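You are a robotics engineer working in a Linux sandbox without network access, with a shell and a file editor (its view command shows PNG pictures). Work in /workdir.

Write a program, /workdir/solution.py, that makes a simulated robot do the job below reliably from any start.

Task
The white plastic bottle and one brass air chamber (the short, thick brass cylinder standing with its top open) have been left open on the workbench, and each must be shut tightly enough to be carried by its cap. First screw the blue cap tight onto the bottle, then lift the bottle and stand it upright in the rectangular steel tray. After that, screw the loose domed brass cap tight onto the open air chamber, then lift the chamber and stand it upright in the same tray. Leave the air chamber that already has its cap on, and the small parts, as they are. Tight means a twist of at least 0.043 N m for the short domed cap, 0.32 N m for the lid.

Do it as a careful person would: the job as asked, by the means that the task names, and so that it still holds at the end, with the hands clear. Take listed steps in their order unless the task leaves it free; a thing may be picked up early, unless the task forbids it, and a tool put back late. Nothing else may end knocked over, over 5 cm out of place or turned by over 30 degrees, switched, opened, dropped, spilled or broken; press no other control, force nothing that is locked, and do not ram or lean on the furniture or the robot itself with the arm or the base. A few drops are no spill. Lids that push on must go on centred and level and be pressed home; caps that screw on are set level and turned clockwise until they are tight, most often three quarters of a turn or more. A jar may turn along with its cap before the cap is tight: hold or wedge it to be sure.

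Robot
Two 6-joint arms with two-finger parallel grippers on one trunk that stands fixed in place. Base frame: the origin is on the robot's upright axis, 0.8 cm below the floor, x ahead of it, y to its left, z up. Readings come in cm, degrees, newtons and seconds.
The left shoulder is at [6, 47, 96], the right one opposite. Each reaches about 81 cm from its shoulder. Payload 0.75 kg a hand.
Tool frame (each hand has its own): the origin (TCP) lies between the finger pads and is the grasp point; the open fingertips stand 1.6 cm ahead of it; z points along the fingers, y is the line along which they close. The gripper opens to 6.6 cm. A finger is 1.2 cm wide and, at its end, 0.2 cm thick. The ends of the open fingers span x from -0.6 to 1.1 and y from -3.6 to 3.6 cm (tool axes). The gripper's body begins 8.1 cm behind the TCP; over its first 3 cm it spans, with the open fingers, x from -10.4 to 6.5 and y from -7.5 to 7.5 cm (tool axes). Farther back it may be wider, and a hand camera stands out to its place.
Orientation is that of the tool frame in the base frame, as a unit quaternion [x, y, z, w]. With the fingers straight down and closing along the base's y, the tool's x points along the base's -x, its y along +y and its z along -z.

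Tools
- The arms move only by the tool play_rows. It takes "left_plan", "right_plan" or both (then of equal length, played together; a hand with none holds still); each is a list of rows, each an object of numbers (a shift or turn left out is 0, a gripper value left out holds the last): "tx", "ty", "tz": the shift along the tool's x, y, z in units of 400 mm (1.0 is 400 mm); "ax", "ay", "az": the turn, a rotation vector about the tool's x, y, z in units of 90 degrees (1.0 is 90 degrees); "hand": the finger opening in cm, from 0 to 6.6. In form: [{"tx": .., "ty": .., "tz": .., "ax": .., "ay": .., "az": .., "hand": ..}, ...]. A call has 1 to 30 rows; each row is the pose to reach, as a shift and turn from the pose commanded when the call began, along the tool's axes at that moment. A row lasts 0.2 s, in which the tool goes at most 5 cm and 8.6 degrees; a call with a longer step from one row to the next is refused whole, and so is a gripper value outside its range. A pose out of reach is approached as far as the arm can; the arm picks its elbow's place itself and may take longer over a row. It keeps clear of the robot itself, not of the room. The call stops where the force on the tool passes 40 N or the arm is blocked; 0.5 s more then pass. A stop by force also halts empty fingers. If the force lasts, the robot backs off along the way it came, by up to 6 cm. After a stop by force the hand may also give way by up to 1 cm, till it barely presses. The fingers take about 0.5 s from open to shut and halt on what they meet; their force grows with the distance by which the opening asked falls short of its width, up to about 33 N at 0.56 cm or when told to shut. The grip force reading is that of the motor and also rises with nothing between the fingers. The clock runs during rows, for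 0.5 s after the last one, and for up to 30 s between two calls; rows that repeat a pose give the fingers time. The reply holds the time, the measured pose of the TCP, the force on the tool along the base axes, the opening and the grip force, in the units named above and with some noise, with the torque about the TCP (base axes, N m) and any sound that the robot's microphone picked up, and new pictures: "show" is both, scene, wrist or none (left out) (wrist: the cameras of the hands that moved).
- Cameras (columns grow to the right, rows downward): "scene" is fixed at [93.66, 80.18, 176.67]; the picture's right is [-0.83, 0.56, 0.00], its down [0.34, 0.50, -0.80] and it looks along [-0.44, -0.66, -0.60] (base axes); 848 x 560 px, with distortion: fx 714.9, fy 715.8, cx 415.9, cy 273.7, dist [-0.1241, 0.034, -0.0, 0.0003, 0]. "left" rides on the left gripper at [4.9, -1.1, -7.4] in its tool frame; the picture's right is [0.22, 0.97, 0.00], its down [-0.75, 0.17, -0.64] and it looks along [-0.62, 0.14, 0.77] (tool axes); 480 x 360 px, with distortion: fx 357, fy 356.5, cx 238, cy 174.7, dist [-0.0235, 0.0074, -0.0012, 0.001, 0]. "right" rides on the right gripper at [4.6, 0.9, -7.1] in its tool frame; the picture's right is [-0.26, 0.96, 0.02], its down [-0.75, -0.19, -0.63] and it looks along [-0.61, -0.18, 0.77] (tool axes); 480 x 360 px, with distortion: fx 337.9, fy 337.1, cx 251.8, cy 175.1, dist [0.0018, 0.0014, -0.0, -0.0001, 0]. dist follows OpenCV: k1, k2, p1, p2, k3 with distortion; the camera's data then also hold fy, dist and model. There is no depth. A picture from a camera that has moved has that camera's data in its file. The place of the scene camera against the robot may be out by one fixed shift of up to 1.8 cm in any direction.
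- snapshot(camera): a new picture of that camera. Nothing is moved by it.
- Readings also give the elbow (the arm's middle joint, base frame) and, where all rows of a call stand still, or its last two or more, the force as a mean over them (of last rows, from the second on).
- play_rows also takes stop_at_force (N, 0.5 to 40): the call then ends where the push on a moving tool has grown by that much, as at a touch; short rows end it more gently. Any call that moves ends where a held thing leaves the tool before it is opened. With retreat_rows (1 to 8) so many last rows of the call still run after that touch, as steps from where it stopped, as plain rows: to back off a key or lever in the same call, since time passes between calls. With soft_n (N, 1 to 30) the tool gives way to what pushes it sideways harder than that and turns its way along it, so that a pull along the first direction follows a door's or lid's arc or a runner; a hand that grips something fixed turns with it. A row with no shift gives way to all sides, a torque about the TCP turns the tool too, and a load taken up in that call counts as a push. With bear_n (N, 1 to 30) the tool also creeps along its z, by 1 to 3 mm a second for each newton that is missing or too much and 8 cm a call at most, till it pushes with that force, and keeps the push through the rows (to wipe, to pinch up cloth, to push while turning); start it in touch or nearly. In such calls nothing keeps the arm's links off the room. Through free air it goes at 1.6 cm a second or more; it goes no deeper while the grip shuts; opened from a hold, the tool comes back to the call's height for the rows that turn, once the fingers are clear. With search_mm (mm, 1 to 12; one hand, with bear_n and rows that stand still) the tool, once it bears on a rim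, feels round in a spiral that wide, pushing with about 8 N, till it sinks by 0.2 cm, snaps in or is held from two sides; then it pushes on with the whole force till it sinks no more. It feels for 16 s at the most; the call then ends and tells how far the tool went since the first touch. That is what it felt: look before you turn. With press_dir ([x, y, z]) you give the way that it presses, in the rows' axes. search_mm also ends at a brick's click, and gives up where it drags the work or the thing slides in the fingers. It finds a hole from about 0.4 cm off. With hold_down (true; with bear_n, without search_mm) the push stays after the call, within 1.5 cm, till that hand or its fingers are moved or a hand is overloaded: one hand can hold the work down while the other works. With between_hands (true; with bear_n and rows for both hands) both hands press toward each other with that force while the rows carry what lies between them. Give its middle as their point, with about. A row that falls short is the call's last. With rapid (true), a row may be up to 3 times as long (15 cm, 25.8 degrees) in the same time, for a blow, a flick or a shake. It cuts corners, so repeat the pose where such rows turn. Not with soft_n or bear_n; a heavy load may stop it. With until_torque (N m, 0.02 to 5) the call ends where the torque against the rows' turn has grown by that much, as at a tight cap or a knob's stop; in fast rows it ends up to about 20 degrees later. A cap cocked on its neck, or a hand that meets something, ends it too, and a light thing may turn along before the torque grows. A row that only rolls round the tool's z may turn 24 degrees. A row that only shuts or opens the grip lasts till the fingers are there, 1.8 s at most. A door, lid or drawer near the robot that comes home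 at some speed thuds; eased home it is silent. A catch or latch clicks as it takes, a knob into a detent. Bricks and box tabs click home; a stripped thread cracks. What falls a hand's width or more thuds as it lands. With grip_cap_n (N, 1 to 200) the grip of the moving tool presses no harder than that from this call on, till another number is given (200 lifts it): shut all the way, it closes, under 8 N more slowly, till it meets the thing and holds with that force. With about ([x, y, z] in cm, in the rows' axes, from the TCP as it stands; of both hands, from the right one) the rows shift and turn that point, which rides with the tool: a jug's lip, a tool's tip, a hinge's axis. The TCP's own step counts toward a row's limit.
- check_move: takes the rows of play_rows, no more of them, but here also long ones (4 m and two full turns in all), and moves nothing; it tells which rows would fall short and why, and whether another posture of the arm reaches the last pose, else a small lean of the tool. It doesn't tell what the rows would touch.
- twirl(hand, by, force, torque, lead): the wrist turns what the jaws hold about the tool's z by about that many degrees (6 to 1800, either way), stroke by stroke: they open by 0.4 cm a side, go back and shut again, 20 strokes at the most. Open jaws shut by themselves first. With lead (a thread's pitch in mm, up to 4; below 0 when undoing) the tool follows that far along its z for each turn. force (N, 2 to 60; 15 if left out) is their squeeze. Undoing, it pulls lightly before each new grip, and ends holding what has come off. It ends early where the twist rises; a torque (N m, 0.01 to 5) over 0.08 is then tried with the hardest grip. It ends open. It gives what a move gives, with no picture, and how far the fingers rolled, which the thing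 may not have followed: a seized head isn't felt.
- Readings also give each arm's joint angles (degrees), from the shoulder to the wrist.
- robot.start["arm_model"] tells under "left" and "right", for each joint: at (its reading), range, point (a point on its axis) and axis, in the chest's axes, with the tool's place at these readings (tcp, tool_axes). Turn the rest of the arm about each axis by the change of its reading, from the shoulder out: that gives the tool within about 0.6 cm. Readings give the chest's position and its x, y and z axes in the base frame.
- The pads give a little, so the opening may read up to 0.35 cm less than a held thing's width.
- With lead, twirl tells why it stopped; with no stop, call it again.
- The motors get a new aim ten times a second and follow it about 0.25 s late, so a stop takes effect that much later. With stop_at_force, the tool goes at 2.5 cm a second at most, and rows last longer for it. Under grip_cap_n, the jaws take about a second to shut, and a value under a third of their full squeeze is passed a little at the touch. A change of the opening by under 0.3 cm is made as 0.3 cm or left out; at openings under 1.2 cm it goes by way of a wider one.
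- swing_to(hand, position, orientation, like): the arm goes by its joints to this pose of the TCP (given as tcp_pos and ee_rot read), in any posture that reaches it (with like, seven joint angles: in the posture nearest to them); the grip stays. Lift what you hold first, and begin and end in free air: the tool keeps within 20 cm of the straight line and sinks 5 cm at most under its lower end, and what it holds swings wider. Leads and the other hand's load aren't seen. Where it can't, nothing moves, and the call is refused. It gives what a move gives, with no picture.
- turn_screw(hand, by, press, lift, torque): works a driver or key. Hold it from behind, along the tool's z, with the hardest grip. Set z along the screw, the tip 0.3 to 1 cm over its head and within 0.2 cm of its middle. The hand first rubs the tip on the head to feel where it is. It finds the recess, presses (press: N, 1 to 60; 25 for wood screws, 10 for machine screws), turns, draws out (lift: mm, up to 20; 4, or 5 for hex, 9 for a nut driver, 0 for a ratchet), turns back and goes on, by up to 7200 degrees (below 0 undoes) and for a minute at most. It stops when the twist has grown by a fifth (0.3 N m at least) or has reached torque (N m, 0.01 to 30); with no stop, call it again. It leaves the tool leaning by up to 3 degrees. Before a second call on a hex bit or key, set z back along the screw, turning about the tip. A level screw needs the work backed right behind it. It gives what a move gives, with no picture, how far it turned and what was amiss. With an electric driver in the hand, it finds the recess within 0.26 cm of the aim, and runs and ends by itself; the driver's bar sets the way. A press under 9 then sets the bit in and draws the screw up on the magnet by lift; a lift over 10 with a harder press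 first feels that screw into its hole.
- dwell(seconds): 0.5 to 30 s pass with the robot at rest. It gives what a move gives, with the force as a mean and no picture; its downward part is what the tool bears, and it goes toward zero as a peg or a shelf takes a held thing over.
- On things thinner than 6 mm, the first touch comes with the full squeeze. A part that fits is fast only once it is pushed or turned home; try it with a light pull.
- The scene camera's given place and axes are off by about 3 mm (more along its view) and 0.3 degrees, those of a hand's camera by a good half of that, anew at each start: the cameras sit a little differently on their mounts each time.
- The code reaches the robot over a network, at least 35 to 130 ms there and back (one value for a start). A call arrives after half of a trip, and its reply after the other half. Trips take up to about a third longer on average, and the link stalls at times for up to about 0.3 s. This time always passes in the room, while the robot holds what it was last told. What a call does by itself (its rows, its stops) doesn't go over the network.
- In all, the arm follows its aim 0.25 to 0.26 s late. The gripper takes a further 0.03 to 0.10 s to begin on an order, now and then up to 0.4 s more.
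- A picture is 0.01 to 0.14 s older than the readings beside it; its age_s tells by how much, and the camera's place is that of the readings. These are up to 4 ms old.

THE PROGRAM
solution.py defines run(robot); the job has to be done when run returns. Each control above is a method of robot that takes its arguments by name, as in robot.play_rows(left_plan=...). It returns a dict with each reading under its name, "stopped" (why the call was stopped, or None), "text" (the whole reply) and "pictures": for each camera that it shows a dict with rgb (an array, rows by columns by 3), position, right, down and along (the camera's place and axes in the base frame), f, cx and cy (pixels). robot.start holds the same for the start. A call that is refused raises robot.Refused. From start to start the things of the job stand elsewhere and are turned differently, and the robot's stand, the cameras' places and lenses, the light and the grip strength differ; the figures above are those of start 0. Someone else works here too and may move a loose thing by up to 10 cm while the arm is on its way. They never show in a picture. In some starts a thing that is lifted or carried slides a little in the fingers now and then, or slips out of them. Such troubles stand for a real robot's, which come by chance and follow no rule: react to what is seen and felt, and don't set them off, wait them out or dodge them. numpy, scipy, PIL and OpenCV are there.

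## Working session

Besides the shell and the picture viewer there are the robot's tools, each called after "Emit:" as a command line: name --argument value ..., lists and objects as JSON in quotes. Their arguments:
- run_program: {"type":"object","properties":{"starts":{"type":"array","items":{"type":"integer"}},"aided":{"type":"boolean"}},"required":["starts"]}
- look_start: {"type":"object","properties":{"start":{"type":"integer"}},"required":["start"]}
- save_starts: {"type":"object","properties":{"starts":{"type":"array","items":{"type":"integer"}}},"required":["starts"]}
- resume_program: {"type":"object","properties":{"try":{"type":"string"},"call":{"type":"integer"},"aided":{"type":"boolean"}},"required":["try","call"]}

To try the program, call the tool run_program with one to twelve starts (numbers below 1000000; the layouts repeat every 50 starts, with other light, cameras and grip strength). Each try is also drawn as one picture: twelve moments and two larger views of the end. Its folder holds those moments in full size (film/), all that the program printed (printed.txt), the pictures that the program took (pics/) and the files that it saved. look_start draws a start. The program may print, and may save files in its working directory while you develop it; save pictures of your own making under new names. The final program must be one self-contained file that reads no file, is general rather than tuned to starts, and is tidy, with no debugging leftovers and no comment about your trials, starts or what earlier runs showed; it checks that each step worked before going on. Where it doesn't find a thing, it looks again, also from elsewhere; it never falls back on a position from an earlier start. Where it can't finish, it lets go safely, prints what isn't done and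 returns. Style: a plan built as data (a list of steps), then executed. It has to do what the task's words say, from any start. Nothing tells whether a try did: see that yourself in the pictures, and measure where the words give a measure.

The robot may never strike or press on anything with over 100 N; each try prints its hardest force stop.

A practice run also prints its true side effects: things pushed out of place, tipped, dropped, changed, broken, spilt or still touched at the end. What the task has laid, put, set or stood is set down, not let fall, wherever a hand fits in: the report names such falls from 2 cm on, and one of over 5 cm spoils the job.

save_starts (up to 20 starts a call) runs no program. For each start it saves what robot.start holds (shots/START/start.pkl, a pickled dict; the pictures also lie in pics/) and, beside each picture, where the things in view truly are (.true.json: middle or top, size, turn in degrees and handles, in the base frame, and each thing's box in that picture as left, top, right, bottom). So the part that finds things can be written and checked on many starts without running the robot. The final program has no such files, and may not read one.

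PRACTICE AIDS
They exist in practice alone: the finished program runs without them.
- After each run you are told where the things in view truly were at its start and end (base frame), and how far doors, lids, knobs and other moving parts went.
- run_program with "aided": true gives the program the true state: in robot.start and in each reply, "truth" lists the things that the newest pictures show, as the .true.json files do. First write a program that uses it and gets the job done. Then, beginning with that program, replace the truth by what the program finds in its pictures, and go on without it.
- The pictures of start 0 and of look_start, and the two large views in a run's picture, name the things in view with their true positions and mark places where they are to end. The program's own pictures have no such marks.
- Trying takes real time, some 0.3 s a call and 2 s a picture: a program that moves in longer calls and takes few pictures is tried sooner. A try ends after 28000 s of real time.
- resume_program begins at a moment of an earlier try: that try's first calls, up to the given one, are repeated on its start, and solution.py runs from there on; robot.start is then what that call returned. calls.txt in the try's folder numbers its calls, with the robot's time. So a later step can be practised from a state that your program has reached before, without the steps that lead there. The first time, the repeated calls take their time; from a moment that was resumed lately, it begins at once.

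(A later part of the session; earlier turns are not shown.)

```bash
cd /workdir && wc -l src/*.py && cat src/10_head.py && cat src/80_job.py
```

```text
   21 src/10_head.py
  149 src/20_geometry.py
   94 src/30_camera.py
  110 src/40_calib.py
  151 src/50_shapes.py
  143 src/55_find.py
  177 src/60_arm.py
  256 src/70_cell.py
  452 src/80_job.py
   96 src/90_plan.py
 1649 total
"""Cap the bottle and the air chamber, and stand both in the steel tray.

Lengths are in cm, angles in degrees, forces in N; poses are 4 x 4 matrices in the base frame.
"""
import copy
import functools
import itertools
from typing import NamedTuple

import cv2
import numpy as np
from scipy import ndimage
from scipy.spatial import cKDTree
from scipy.spatial.distance import cdist
from scipy.spatial.transform import Rotation


class Failed(Exception):
    """A step did not work; the text says what was seen or felt."""


# ---------------------------------------------------------------- handling the things

class Grip(NamedTuple):
    side: str
    thing: str
    height: float  # where the pads hold, along the thing's axis from its foot
    depth: float   # how far ahead of the TCP that is
    width: float
    lean: float = 0.0
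    yaws: tuple = (0, 30, -30, 60, -60, 90, -90, 120, -120)
    play: float = 0.8  # how far the thing may slide before it has to be gripped anew

    @property
    def gape(self):
        return min(self.width + 2.4, FULL_OPEN)


class Thread(NamedTuple):
    loose: Grip    # the hold on the loose cap
    cap: Grip      # the hold on the cap once it is on its vessel
    shut: Shape
    rests: float   # how high over the vessel's foot the cap's foot rests before it is turned
    pitch: float
    tight: float   # N m asked for
    aim: float     # N m applied, so that the reading's noise leaves no doubt
    nip: float     # degrees for each of the last small twists


WOUND, UNWOUND = 150.0, -150.0  # the wrist roll at the end and at the start of a stroke
HOVER = 7.0                     # how far back a hand looks before it goes in
CARRY = 2.0                     # how high over the bench things are carried
HOLD_OUT = 5.5                  # how high the chamber is held for the other hand to fit under it
ASKEW = (0, -15, 15, -30, 30)
CROSSWISE = (90, -90)
SPARES = (1.0, 0.6, 0.25)       # shares of the usual margins of room and reach, tried in turn
QUARTER_TURN = (-40, 50)        # the leans between which a fallen thing is righted
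DABS = [0.0] + [0.14 * turn(z=135 * k)[:3, 0] for k in range(8)]  # where a cap is tried, from the mouth's middle

BOTTLE_BODY = Grip("right", "bottle", 10.3, 0.0, 6.4, 85, ASKEW)
BOTTLE_FETCH = BOTTLE_BODY._replace(side="left")
CHAMBER_BODY = Grip("right", "chamber", 2.3, 0.5, 3.0, 88, ASKEW)
CHAMBER_CARRY = Grip("right", "chamber", 3.3, 0.8, 3.0, 35, ASKEW, play=2.2)
LID_THREAD = Thread(Grip("left", "lid", 0.95, 1.0, 3.2), Grip("left", "bottle", 16.6, 1.0, 3.2, yaws=(-UNWOUND,)),
                    SHUT_BOTTLE, rests=15.8, pitch=0.3, tight=0.32, aim=0.48, nip=3.0)
DOME_THREAD = Thread(Grip("left", "dome", 1.6, 1.0, 2.7), Grip("left", "chamber", 5.7, 1.0, 2.7, yaws=(90, 60, 30, 0)),
                     SHUT_CHAMBER, rests=4.15, pitch=0.13, tight=0.043, aim=0.16, nip=1.0)


class Job(Cell):
    """The steps of the plan. Each raises Failed where it does not see or feel that it has worked."""

    def grasp(self, grip, foot, yaw):
        """The tool's pose for a grip, with the fingertips kept off the bench."""
        tool = self.arms[grip.side].toward(foot + grip.height * UP, grip.lean, yaw) @ shift(z=-grip.depth)
        return shift(z=max(self.floor(foot) + 0.3 - fingertip_height(tool), 0)) @ tool

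    def best_yaw(self, grip, foot, spare=0.0):
        """The first yaw in which a grip has reach, room and a bent wrist with the thing standing at `foot`, or None."""
        arm, best, most, reach = self.arms[grip.side], None, 0.2 + 1.2 * spare, REACH - 1 + 3.4 * spare
        busy, rods = self.other(arm).grip and not self.other(arm).holds(grip.thing), None
        for yaw in grip.yaws:
            postures = [arm.chain.solve(self.grasp(grip, foot, yaw) @ shift(z=-back), reach) for back in (0, 3)]
            if all(q is not None for q in postures):
                rods = self.obstacles(busy and arm, grip.thing) if rods is None else rods
                room = min(min(self.clearance(arm.balls(q, grip.gape), rods), abs(q[4]) / 3 - 2) for q in postures)
                if room > 2.0:
                    return yaw
                if room > most + 0.05:
                    best, most = yaw, room
        return best

    def allows(self, needs):
        """A test of places: whether each (grip, height over the place) has room and reach to spare there."""
        return lambda point, spare: all(self.best_yaw(grip, point + rise * UP, spare) is not None
                                        for grip, rise in needs)

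    def easiest(self, grips, *points):
        """Those of the grips that have the most to spare for lifting a thing at each of these places."""
        for spare in SPARES:
            if found := [grip for grip in grips
                         if all(self.allows([(grip, 0), (grip, CARRY)])(point, spare) for point in points)]:
                return found
        return grips

    def spot(self, thing, *wishes, near=None, ignoring=None):
        """The free place on the bench nearest to a thing that passes all tests of the first wish that can be met."""
        shape, here = self.shapes[thing], np.r_[self.foot(thing)[:2], self.level]
        size = shape.radius if self.is_upright(thing) else max(shape.radius, shape.height / 2)
        taken = cKDTree(self.obstacles(None, thing, ignoring)[:, :2])
        for spare in SPARES:
            cells = grid(WORK_AREA[0] + (0, 10), WORK_AREA[1] - 10, 1.5 * spare, self.level)
            points = np.r_[[here], cells.reshape(-1, 3)]
            free = taken.query(points[:, :2])[0] > size + 1.0 + 1.5 * spare
            free &= self.bench.depth(points) > (size + 1.5) * spare
            free[0] |= self.foot(thing)[2] < self.level + 0.7
            points = points[free & (self.floor(points) == self.level)]
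            points = points[np.argsort(np.linalg.norm(points - (here if near is None else near), axis=1))]
            for tests, point in itertools.product(wishes, points):
                if all(test(point, spare) for test in tests):
                    return point
        raise Failed(f"there is no free place for the {shape.name}")

    def gripped_foot(self, grip):
        """Where the foot would be if the thing stood upright under the place that is gripped."""
        return carry(self.pose(grip.thing), grip.height * UP) - grip.height * UP

    def take(self, *grips):
        """Go in to a thing with the first grip that has room, looking again at each stop; returns the arm."""
        for grip in grips:
            arm = self.arms[grip.side]
            if arm.grip == grip:
                return arm
            if (yaw := self.best_yaw(grip, self.gripped_foot(grip))) is not None and not arm.grip:
                break
        else:
            raise Failed(f"no hand has room to grip the {self.shapes[grips[0].thing].name}")

        def goal(back, first=self.pose(grip.thing)):
            veer = wrap(2 * (bearing(self.pose(grip.thing)[:3, 2]) - bearing(first[:3, 2]))) / 2
            return self.grasp(grip, self.gripped_foot(grip), yaw + veer * is_lying(first)) @ shift(z=-back)

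        if not self.other(arm).grip:
            self.park(self.other(arm).side)
        arm.set_opening(grip.gape)
        self.travel(arm, arm.chain.forward(arm.chain.carried(arm.solve(goal(0)), goal(HOVER)[:3, 3])))
        for back, near in ((3.0, (0.2, 0.07, 0.3)), (0.0, (0.1, 0.07, 0.15))):
            self.sight(arm, grip.thing, loose=self.other(arm).holds(grip.thing))
            arm.glide(goal(back), 0.7)
            arm.settle(goal(back), near)
        self.close(grip)
        return arm

    def close(self, grip):
        arm, pose = self.arms[grip.side], self.pose(grip.thing)
        arm.set_opening(0.0)
        held = inverse(arm.tool()) @ pose
        arm.grip, arm.held = grip, shift(y=-carry(held, grip.height * UP)[1]) @ held
        if not -0.65 < arm.opening() - grip.width < 0.15:
            self.let_go(grip.side)
            raise Failed(f"the fingers did not close on the {self.shapes[grip.thing].name}")

    def check_hold(self, arm, arrived=False):
        """Feel that the thing is still held, and see how it sits; the bottle is too near to the camera for that."""
        grip, name = arm.grip, self.shapes[arm.grip.thing].name
        if arm.has_lost_hold():
            raise Failed(f"the {name} slipped out of the fingers")
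        if grip.thing != "bottle" and not self.sees_in_hand(arm):
            raise Failed(f"the {name} is not seen in the fingers")
        if carry(inverse(arm.held), grip.depth * UP)[2] > grip.height + grip.play and not arrived:
            raise Failed(f"the {name} slid in the fingers")

    def lift(self, side):
        arm = self.arms[side]
        foot = self.foot(arm.grip.thing)
        goal = shift(z=max(self.floor(foot) + CARRY - foot[2], 0)) @ arm.tool()
        arm.glide(goal, 0.7)
        arm.settle(goal, (0.4, 0.4, 0.4), 2.0)
        self.check_hold(arm)

    def carry_over(self, arm, point, height=CARRY):
        """Carry what is held to `height` over a point, leaning so that it can be set down there."""
        grip, shape, point = arm.grip, self.shapes[arm.grip.thing], point + height * UP
        askew = wrap(4 * (bearing(-arm.held[[2, 0], 2]) - grip.lean)) / 4
        grip = grip._replace(lean=grip.lean + askew * (abs(askew) > 7))

        def pose(yaw):
            tool = arm.toward(point, grip.lean, yaw)
            return shift(*point - shape.underside(tool @ arm.held)) @ tool

        yaw = self.best_yaw(grip, np.r_[point[:2], carry(pose(0), grip.depth * UP)[2] - grip.height])
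        if yaw is None:
            raise Failed(f"there is no room for the {shape.name}")
        self.travel(arm, pose(yaw))
        arm.settle(pose(yaw), (0.3, 0.3, 0.3))

    def rest(self, thing):
        """Note that a thing rests on the bench or in the tray."""
        foot, axis = self.foot(thing), self.pose(thing)[:3, 2]
        tip = 90 * round(angle_between(axis, UP) / 90)
        self.note(thing, shift(*foot[:2], self.floor(foot)) @ self.shapes[thing].stance(bearing(axis), tip))

    def set_down(self, side):
        """Lower what is held until it bears on the bench or the tray."""
        arm = self.arms[side]
        thing, floor = arm.grip.thing, self.floor(self.foot(arm.grip.thing))
        arm.glide(shift(z=floor + 0.1 - min(self.foot(thing)[2], fingertip_height(arm.tool()))) @ arm.tool(), 0.5)
        arm.bear(3)
        miss = self.foot(thing)[2] - floor
        self.rest(thing)
        if abs(miss) > 1.2:
            raise Failed(f"the {self.shapes[thing].name} came to rest {miss:.1f} cm off its height")

    def let_go(self, side):
        """Open the fingers and draw them clear; they leave the bottle by way of its narrow neck."""
        arm = self.arms[side]
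        grip, tool = arm.grip, arm.tool()
        self.note(grip.thing, self.pose(grip.thing))
        arm.set_opening(grip.gape)
        arm.grip = None
        if grip in (BOTTLE_BODY, BOTTLE_FETCH):
            tool = shift(z=4.0) @ tool
            arm.glide(tool, 0.6)
        arm.glide(arm.chain.forward(arm.chain.carried(arm.posture(), carry(tool, (0, 0, -6.0)))))

    def move(self, grips, point):
        """Set a thing down at a point unless it is there; the right hand stays on the bottle."""
        foot = self.foot(grips[0].thing)
        if np.linalg.norm(foot - point) > 0.8:
            arm = self.take(*self.easiest(grips, foot, point))
            self.lift(arm.side)
            self.carry_over(arm, point)
            self.check_hold(arm, arrived=True)
            self.set_down(arm.side)
            if arm.grip != BOTTLE_BODY:
                self.let_go(arm.side)

    def bring(self, grip, needs, *tests):
        """Stand a small thing where the needed grips reach it; from afar, leaning hands fetch it and pass it on."""
        grips = [grip._replace(side=side, lean=lean, yaws=ASKEW + (60, -60, 90, -90))
                 for side in self.arms for lean in (0, 15, 25, 35, 50)]
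        both_hands = [[self.allows([(each, CARRY) for each in grips if each.lean == lean])] for lean in (25, 35)]
        for halfway in (both_hands, []):
            usable = self.easiest(grips, self.foot(grip.thing))
            if self.arms[usable[0].side].holds("bottle"):
                self.let_go(usable[0].side)
            carriers = [self.allows([(each, 0), (each, CARRY)]) for each in usable if each.side == usable[0].side]
            direct = [*tests, self.allows(needs), lambda *place: any(test(*place) for test in carriers)]
            self.move(grips, self.spot(grip.thing, direct, *halfway))

    def stand_up(self, grip):
        """Put a fallen thing back on its foot by quarter turns, laying it crosswise to the arm in between."""
        thing, shape = grip.thing, self.shapes[grip.thing]
        for _ in range(6):
            if self.is_upright(thing):
                return
            grips, lying, low = [], is_lying(self.pose(thing)), min(shape.radius - grip.height, 0) + 0.8
            height = grip.height if lying else shape.height - grip.height
            for lean, (side, arm) in itertools.product((QUARTER_TURN[0], 0, 20, 35), self.arms.items()):
                along = bearing(self.pose(thing)[:3, 2]) - bearing(self.foot(thing) - arm.chain.shoulder)
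                yaws = (along, along + 180)[:1 + (lean >= 0)] if lying else CROSSWISE + ASKEW
                grips.append(Grip(side, thing, height, min(grip.depth, 0.7), grip.width, lean, yaws))
            arm = self.take(*grips)
            self.lift(arm.side)
            turns = self.allows([(arm.grip._replace(lean=lean, yaws=(yaw,)), low)
                                 for lean in QUARTER_TURN for yaw in CROSSWISE])
            point = self.spot(thing, [lambda each, _: self.bench.depth(each) > 7, turns], [turns])
            rights = arm.grip.lean < 0 and (hand_pose(point, 0, QUARTER_TURN[1]) @ arm.held)[2, 2] > -0.5
            arm.grip = arm.grip._replace(lean=QUARTER_TURN[1] if rights else arm.grip.lean, yaws=CROSSWISE)
            self.carry_over(arm, point)
            self.check_hold(arm, arrived=True)
            self.set_down(arm.side)
            self.let_go(arm.side)
            if self.is_upright(thing):
                self.survey()
        raise Failed(f"the {shape.name} could not be stood up")

    def arrange(self):
        """Hold the bottle where the left hand reaches over it, with the blue cap well aside from the right hand."""
        def apart(bottle, lid, distance):
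            hand = np.linspace(bottle, bottle + 20 * unit(self.right.chain.shoulder - bottle), 8)
            return np.linalg.norm((hand - lid)[:, :2], axis=1).min() > distance

        held, capped = self.allows([(BOTTLE_BODY, 0)]), self.allows([(LID_THREAD.cap, 0.2)])
        aside = [lambda point, _, lid=self.foot("lid"): apart(point, lid, 15)]
        if not held(self.foot("bottle"), SPARES[-1]):
            self.move([BOTTLE_FETCH], self.spot("bottle", [held, self.allows([(BOTTLE_FETCH, 0)])]))
        self.take(BOTTLE_BODY)
        stand = self.spot("bottle", aside + [capped, held], aside + [held])
        self.move([BOTTLE_BODY], stand)
        if not capped(stand, SPARES[0]):
            stand = self.spot("bottle", [capped, held], ignoring="lid")
        self.bring(LID_THREAD.loose, [(LID_THREAD.loose, 0)], lambda point, _: apart(stand, point, 14))
        self.park("left")
        self.take(BOTTLE_BODY)
        self.move([BOTTLE_BODY], stand)

    def measure_mouth(self, vessel):
        """Look into the open vessel in the posture in which it will be capped, as the cap will hide its mouth."""
        above = carry(self.pose(vessel), (self.shapes[vessel].height + 4.0) * UP)
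        self.travel(self.left, pose := self.left.toward(above, 0, -UNWOUND) @ shift(x=0.7))
        self.left.settle(pose, (0.4, 0.4, 0.5), 2.0)
        self.sight(self.left, vessel, loose=self.right.holds(vessel))

    def set_on(self, thread):
        """Set the held cap level on its vessel's mouth, dabbing round it where it does not sit down at once."""
        arm, cap, vessel = self.left, thread.loose.thing, thread.cap.thing
        mouth = carry(self.pose(vessel), self.shapes[vessel].height * UP)
        sunk = thread.rests - self.shapes[vessel].height

        def goal(height, aside=0.0):
            tool = arm.toward(mouth, 0, -UNWOUND)
            return shift(*mouth + height * UP + aside - (tool @ arm.held)[:3, 3]) @ tool

        def sits():
            return abs(self.pose(cap)[2, 3] - mouth[2] - sunk) < 0.55

        self.travel(arm, goal(2.0))
        self.confirm(arm, vessel)
        for number, aside in enumerate(DABS + DABS[:1] * 2):
            self.check_hold(arm)
            if not self.is_upright(cap):
                raise Failed(f"the {self.shapes[cap].name} is tilted in the fingers")
            arm.glide(goal(0.3, aside), 0.4)
            arm.settle(goal(0.3, aside), (0.06, 0.06, 0.2))
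            arm.glide(goal(0.8 * sunk, aside), 0.3)
            if self.pose(cap)[2, 3] < mouth[2] + sunk + 0.9:
                arm.bear(4)
            elif number >= len(DABS):
                arm.bear(6, search_mm=5)
            if sits():
                return
            arm.glide(goal(1.5), 0.6)
        raise Failed(f"the {self.shapes[cap].name} did not sit down on the mouth")

    def start_thread(self, thread):
        """Give the cap its first stroke; one that binds early is cocked, and is backed off again."""
        arm, cap, vessel = self.left, thread.loose.thing, thread.cap.thing
        arm.roll(WOUND - arm.joints()[5], 10, bear_n=4, until_torque=max(0.15, thread.tight))
        if arm.joints()[5] < UNWOUND + 150:
            arm.roll(UNWOUND - 15 - arm.joints()[5], 10)
            arm.glide(shift(z=3.0) @ arm.tool(), 0.4)
            raise Failed(f"the {self.shapes[cap].name} bound on its thread")
        if not self.right.holds(vessel) and self.sees(vessel, self.look(arm)):
            if np.linalg.norm((self.foot(vessel) - self.foot(cap))[:2]) > 0.8:
                raise Failed(f"the {self.shapes[cap].name} slid off the mouth")
        del self.poses[cap]
        self.shapes[vessel] = thread.shut
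        arm.grip, arm.held = thread.cap, inverse(arm.tool()) @ self.pose(vessel)

    def regrip(self, grip):
        """Open a little, roll back for a new stroke and grip again."""
        arm, aloft = self.left, self.right.holds(grip.thing)
        if not aloft:
            self.rest(grip.thing)
        arm.set_opening(grip.gape)
        arm.grip = None
        arm.roll(UNWOUND - arm.joints()[5], 20)
        if not aloft:
            self.sight(arm, grip.thing)
        arm.settle(self.grasp(grip, self.gripped_foot(grip), -UNWOUND), (0.1, 0.1, 0.15))
        self.close(grip)

    def run_down(self, thread, strokes):
        """Spin the cap down its thread while the bench holds the vessel."""
        for _ in range(strokes):
            self.regrip(thread.cap)
            if self.left.roll(WOUND - self.left.joints()[5], 10, bear_n=3, until_torque=0.15):
                break
        self.regrip(thread.cap)

    def twist(self):
        """The twist between the two hands, as both of them read it."""
        return (self.left.reading("moment")[2] - self.right.reading("moment")[2]) / 2

    def tighten(self, thread):
        """Turn the cap against the other hand until the twist between them shows it to be tight."""
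        arm = self.left
        for _ in range(12):
            if arm.joints()[5] > WOUND - 50:
                self.regrip(thread.cap)
            stroke = WOUND - arm.joints()[5]
            if not arm.roll(stroke, 6, thread.pitch * stroke / 360, until_torque=max(0.1, thread.tight)):
                continue
            twists = [0.0]
            while len(twists) < 14 and arm.joints()[5] < WOUND + 18 and np.mean(twists[-2:]) < thread.aim:
                arm.check(arm.play([row([0, 0, 0, 0, 0, thread.nip])]))
                twists.append(self.twist())
            if np.mean(twists[-2:]) > (thread.tight + thread.aim) / 2:
                print(f"{thread.shut.name}: tight at {np.mean(twists[-2:]):.2f} N m")
                self.tight.add(thread.cap.thing)
                return
        raise Failed(f"the cap of the {thread.shut.name} did not come tight")

    def hold_out(self):
        """Hold the chamber where the right hand can come in from the side and, if possible, fetch it later."""
        both = self.allows([(DOME_THREAD.cap, HOLD_OUT - 3), (CHAMBER_BODY, HOLD_OUT)])
        fetched = self.allows([(CHAMBER_CARRY, 0), (CHAMBER_CARRY, CARRY)])
        self.carry_over(self.left, point := self.spot("chamber", [both, fetched], [both]))
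        self.check_hold(self.left)
        self.carry_over(self.left, point, HOLD_OUT)
        self.check_hold(self.left)

    def berth(self, grip):
        """A corner of the tray: for the bottle the farthest from the arm, else the farthest from the bottle."""
        inset = TRAY.half - self.shapes[grip.thing].radius - (0.6 if grip.thing == "bottle" else 1.0)
        corners = carry(self.pose("tray"), [(*inset * signs, 0) for signs in itertools.product((1, -1), repeat=2)])
        corners[:, 2] = self.level + TRAY_FLOOR
        away = self.right.chain.shoulder if grip.thing == "bottle" else self.foot("bottle")
        for corner in sorted(corners, key=lambda corner: -np.linalg.norm(corner - away)):
            if np.linalg.norm(corner - away) > 6 and self.best_yaw(grip, corner) is not None:
                return corner
        raise Failed("the hand has no room at the tray")

    def up_to_tray(self):
        """Carry what the right hand holds low to the tray's side, and see that it has not slid on the way."""
        arm, thing, tray = self.right, self.right.grip.thing, self.foot("tray")
        way = self.foot(thing) - tray
        if np.linalg.norm(way) > 20:
            point = self.spot(thing, [self.allows([(arm.grip, CARRY)])], near=tray + 12 * unit(way))
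            self.carry_over(arm, point, TRAY.height + 0.4)
        if thing == "bottle":
            self.inspect(self.left, thing, loose=True)
        self.check_hold(arm)

    def into_tray(self):
        """Stand what the right hand holds in the tray, with a last look at the tray before it goes down."""
        arm, tray = self.right, self.pose("tray")
        self.carry_over(arm, corner := self.berth(arm.grip), TRAY.height + 1.0)
        self.check_hold(arm, arrived=True)
        self.inspect(self.left, "tray")
        if np.linalg.norm(carry(self.pose("tray") @ inverse(tray), corner) - corner) > 0.6:
            self.carry_over(arm, self.berth(arm.grip), TRAY.height + 1.0)
        self.set_down("right")

    def check_in_tray(self, *vessels):
        """See that the vessels stand upright on the tray's floor."""
        self.inspect(self.right, "tray")
        for vessel in vessels:
            self.inspect(self.right, vessel, loose=True)
            if not self.is_in_tray(vessel):
                raise Failed(f"the {self.shapes[vessel].name} does not stand upright in the tray")

    def put_away(self, side):
        """Set what a hand bears down at the nearest free place."""
        arm = self.arms[side]
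        thing = arm.grip.thing
        aloft = self.foot(thing)[2] > self.floor(self.foot(thing)) + 0.4
        supported = self.other(arm).holds(thing) and not self.other(arm).has_lost_hold()
        if aloft and not supported and arm.opening() > 1.0:
            if thing != "bottle":
                self.sees_in_hand(arm)
            self.carry_over(arm, self.spot(thing, [self.allows([(arm.grip, CARRY)])]))
            self.set_down(side)

    def rise(self, side):
        """Take a hand straight up, over whatever may have come to stand round it."""
        arm = self.arms[side]
        above = np.r_[arm.tool()[:2, 3], self.level + 27]
        if arm.tool()[2, 3] < above[2] - 4:
            self.travel(arm, arm.chain.forward(arm.chain.carried(arm.posture(), above)))

    def leave(self):
        """Set down what is still held and take the hands away."""
        sides = sorted(self.arms, key=lambda side: self.arms[side].grip != CHAMBER_BODY)
        steps = [(step, side) for side in sides if self.arms[side].grip for step in (self.put_away, self.let_go)]
        for step, side in steps + [(step, side) for side in self.arms for step in (self.rise, self.park)]:
            try:
                step(side)
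            except Failed as failure:
                print(f"while taking the hands away: {failure}")
```

```bash
cd /workdir && cat src/90_plan.py && cat dev.py
```

```text
# ---------------------------------------------------------------- the plan

class Stage(NamedTuple):
    aim: str
    reached: tuple  # a test of the job's state, with its arguments
    steps: list


ROOM_TO_TURN = [(DOME_THREAD.cap._replace(yaws=(yaw,)), 0.5) for yaw in (150, 60, -30, -120)]

PLAN = [
    Stage("set the blue cap on the bottle", (Job.is_capped, "bottle"), [
        (Job.stand_up, BOTTLE_BODY),
        (Job.stand_up, LID_THREAD.loose),
        (Job.arrange,),
        (Job.measure_mouth, "bottle"),
        (Job.take, LID_THREAD.loose),
        (Job.lift, "left"),
        (Job.set_on, LID_THREAD),
        (Job.start_thread, LID_THREAD)]),
    Stage("screw the blue cap tight", (Job.is_tight, "bottle"), [
        (Job.take, BOTTLE_BODY),
        (Job.take, LID_THREAD.cap),
        (Job.tighten, LID_THREAD),
        (Job.let_go, "left"),
        (Job.park, "left")]),
    Stage("stand the bottle in the tray", (Job.is_in_tray, "bottle"), [
        (Job.stand_up, BOTTLE_BODY),
        (Job.take, BOTTLE_BODY),
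        (Job.lift, "right"),
        (Job.up_to_tray,),
        (Job.into_tray,),
        (Job.park, "left"),
        (Job.let_go, "right"),
        (Job.check_in_tray, "bottle"),
        (Job.park, "right")]),
    Stage("set the domed cap on the air chamber", (Job.is_capped, "chamber"), [
        (Job.stand_up, CHAMBER_CARRY),
        (Job.stand_up, DOME_THREAD.loose),
        (Job.bring, CHAMBER_CARRY, ROOM_TO_TURN),
        (Job.bring, DOME_THREAD.loose, [(DOME_THREAD.loose, 0)]),
        (Job.measure_mouth, "chamber"),
        (Job.take, DOME_THREAD.loose),
        (Job.lift, "left"),
        (Job.set_on, DOME_THREAD),
        (Job.start_thread, DOME_THREAD),
        (Job.run_down, DOME_THREAD, 5)]),
    Stage("screw the domed cap tight", (Job.is_tight, "chamber"), [
        (Job.stand_up, CHAMBER_CARRY),
        (Job.take, DOME_THREAD.cap),
        (Job.lift, "left"),
        (Job.hold_out,),
        (Job.take, CHAMBER_BODY),
        (Job.tighten, DOME_THREAD),
        (Job.let_go, "right"),
        (Job.set_down, "left"),
        (Job.let_go, "left")]),
    Stage("stand the air chamber in the tray", (Job.is_in_tray, "chamber"), [
        (Job.stand_up, CHAMBER_CARRY),
        (Job.bring, CHAMBER_CARRY, [(CHAMBER_CARRY, 0)]),
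        (Job.take, CHAMBER_CARRY),
        (Job.lift, "right"),
        (Job.up_to_tray,),
        (Job.into_tray,),
        (Job.park, "left"),
        (Job.let_go, "right"),
        (Job.check_in_tray, "chamber", "bottle")]),
]
ROUNDS = 14
REPEATS = 4  # how often in a row the same thing may go wrong


def perform(job, step, *arguments):
    return step(job, *arguments)


def stages_left(job):
    return [stage for stage in PLAN if not perform(job, *stage.reached)]


def run(robot):
    """Look, and work through the stages that are left; after a failed step, put things down and look anew."""
    job, failures = Job(robot), []
    while len(failures) < ROUNDS and (len(failures) < REPEATS or len(set(failures[-REPEATS:])) > 1):
        try:
            job.survey()
            for stage in stages_left(job):
                for step in stage.steps:
                    perform(job, *step)
            return
        except Failed as failure:
            print(failure)
            failures.append(str(failure))
        finally:
            job.leave()
    print("not done: " + "; ".join(stage.aim for stage in stages_left(job) or PLAN[-1:]))


# ---- development only
import pickle,builtins,traceback
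np.set_printoptions(precision=2,suppress=True,linewidth=200)
NM={'bottle of cleaning concentrate':'bottle','lid':'lid','air chamber':'chamber','short domed cap':'dome','steel parts tray':'tray'}
class Log:
    def __init__(s,robot):
        s._r=robot;s.start=robot.start;s.Refused=robot.Refused;s.log=[('start',{},robot.start)];s.T={};s.up(robot.start);s.lines=[];s.fits=[]
    def up(s,r):
        for t in r.get('truth') or []:
            if t['name'] in NM: s.T[NM[t['name']]]=dict(t,call=len(s.log))
    def say(s,*a): s.lines.append('%d '%(len(s.log)-1)+' '.join(map(str,a)))
    def __getattr__(s,n):
        def f(**k):
            r=getattr(s._r,n)(**k);s.up(r)
            s.log.append((n,k,dict(r,pictures={h:dict(p,rgb=cv2.imencode('.png',p['rgb'])[1].tobytes()) for h,p in (r.get('pictures') or {}).items()})))
            odd=[l for l in r['text'].split('\n') if not l.startswith(('time_s','left_','right_','chest','left joints','right joints','taken','stops so far'))]
            if odd and n!='snapshot': s.say('    !',*odd)
            return r
        return f
def resumed(g,run,capped=(),tight=()):
    """the next Job gets the first survey of an earlier run"""
    L=pickle.load(open(f'/workdir/runs/{run}/log.pkl','rb'));link=None
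    class Re: start=L[0][2];Refused=g.Refused
    job=Job(Re);views=[]
    for i,(n,k,r) in enumerate(L):
        job.link.readings.update(r)
        if n=='snapshot' and len(views)<16:
            h=k['camera'];p=r['pictures'][h];Re.snapshot=lambda camera:{'pictures':{h:dict(p,rgb=cv2.imdecode(np.frombuffer(p['rgb'],np.uint8),1))}}
            views.append(job.look(job.arms[h]))
    job.level=calibrate([job.left,job.right],views);assert not job.find_all(views);job.bench=Bench(job.level,views,job.things_but())
    job.link.robot=g;job.link.readings.update(g.start);g.lines[:]=['0'];g.fits.clear()
    for v in capped: job.shapes[v]={'bottle':SHUT_BOTTLE,'chamber':SHUT_CHAMBER}[v];job.poses.pop({'bottle':'lid','chamber':'dome'}[v])
    job.tight=set(tight);Job.__init__=lambda s,r:s.__dict__.update(job.__dict__)
_run=run;ROUNDS=7;REPEATS=3
def run(robot):
    global print,find_nearby,find_anywhere,find_in_hand
    g=Log(robot);jobs=[]
    def print(*a): g.say('##',*a);builtins.print(len(g.log)-1,' '.join(map(str,a)).split('; the comm')[0].split(' (the read')[0].replace('arm was stopped: stopped in ',''))
    def short(a): return a.side if isinstance(a,Arm) else f'{a.side}/{a.thing}' if isinstance(a,Grip) else a if isinstance(a,(str,int,float)) else a.round(1) if isinstance(a,np.ndarray) and a.ndim==1 else '.'
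    def state(a): return f"{a.side[0]}{a.tool()[:3,3]} roll{a.joints()[5]:.0f} op{a.opening()} lean{a.grip.lean}"
    def wrapm(name):
        f=getattr(Job,name)
        def w(self,*a,**k):
            n=len(g.log);r=f(self,*a,**k)
            if len(g.log)>n: g.say(name,*map(short,a[:1] if name=='take' else a),'->',*[state(x) for x in self.arms.values() if x.grip],'t%.0f'%self.link.readings['time_s'])
            return r
        setattr(Job,name,w);return f,w
    M=dict(map(wrapm,'survey take lift carry_over set_down let_go set_on start_thread regrip tighten leave'.split()))
    for _,_,steps in PLAN: steps[:]=[(M.get(s[0],s[0]),)+s[1:] for s in steps]
    look=Cell.look
    def lk(self,arm): v=look(self,arm);v.call=len(g.log)-1;jobs[:]=[self];return v
    Cell.look=lk
    tw=Job.twist
    def twist(self): t=tw(self);g.lines[-1]+=' [%.0f %.2f]'%(self.left.joints()[5],t);return t
    Job.twist=twist
    fn,fa=find_nearby,find_anywhere
    def keep(shape,guess,views,others,loose,p,s): g.fits.append((shape.name,guess,[(v.call,v.arm.side,v.pose,v.tool,cv2.imencode('.png',v.clear)[1]) for v in views],[(h.name,q) for h,q in others],loose,p,s))
    fh=find_in_hand
    def find_in_hand(shape,guess,view,depth): return find_nearby(shape,guess,[view],[],True,fh(shape,guess,view,depth))
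    def find_nearby(shape,guess,views,others,loose=False,r=None):
        r=r or fn(shape,guess,views,others,loose);p,s,_=r;keep(shape,guess,views,others,loose,p,s)
        k=[k for k,h in jobs[0].shapes.items() if h is shape];t=g.T.get(k[0]) if k else None
        g.say('  see',shape.name,'%.2f'%s,p[:3,3],'moved',(p-guess)[:3,3],'tilt %.1f'%angle_between(p[:3,2],UP),*(['| true',t['centre'],t['yaw'],t['tilt']] if t and t['call']>=len(g.log)-1 and len(views)==1 else []));return r
    def find_anywhere(shape,tip,floor,views,others):
        r=sorted(fa(shape,tip,floor,views,others),key=lambda f:-f[2]);keep(shape,r[0][0],views,others,None,*r[0][:2]);u=[f for f in r if np.linalg.norm(f[0][:3,3]-r[0][0][:3,3])>1]
        g.say('  find',shape.name,tip,*['%s %.2f %.0f'%(shape.middle(p)[:2].round(1),s,e) for p,s,e in r[:1]+u[:1]]);return r
    fd=Cell.find
    def find(self,thing,views):
        fd(self,thing,views);t=g.T.get(thing);p=self.poses.get(thing)
        g.lines[-1]+=' => %s | true %s %s'%('-' if p is None else '%s %.0f'%(self.foot(thing)[:2].round(1),angle_between(p[:3,2],UP)),t and t['centre'],t and t['tilt'])
    Cell.find=find
    if 'inject' in globals(): inject(g)
    try: _run(g)
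    except Exception: print(traceback.format_exc()[-900:])
    finally:
        pickle.dump(g.log,open('log.pkl','wb'));open('trace.txt','w').write('\n'.join(g.lines)+'\n');j=jobs[0]
        pickle.dump((g.fits,j.level,j.bench and {k:v for k,v in vars(j.bench).items() if k not in('views','things')},[(a.offsets,a.sag,a.mount_error,a.mount) for a in j.arms.values()]),open('state.pkl','wb'))
```

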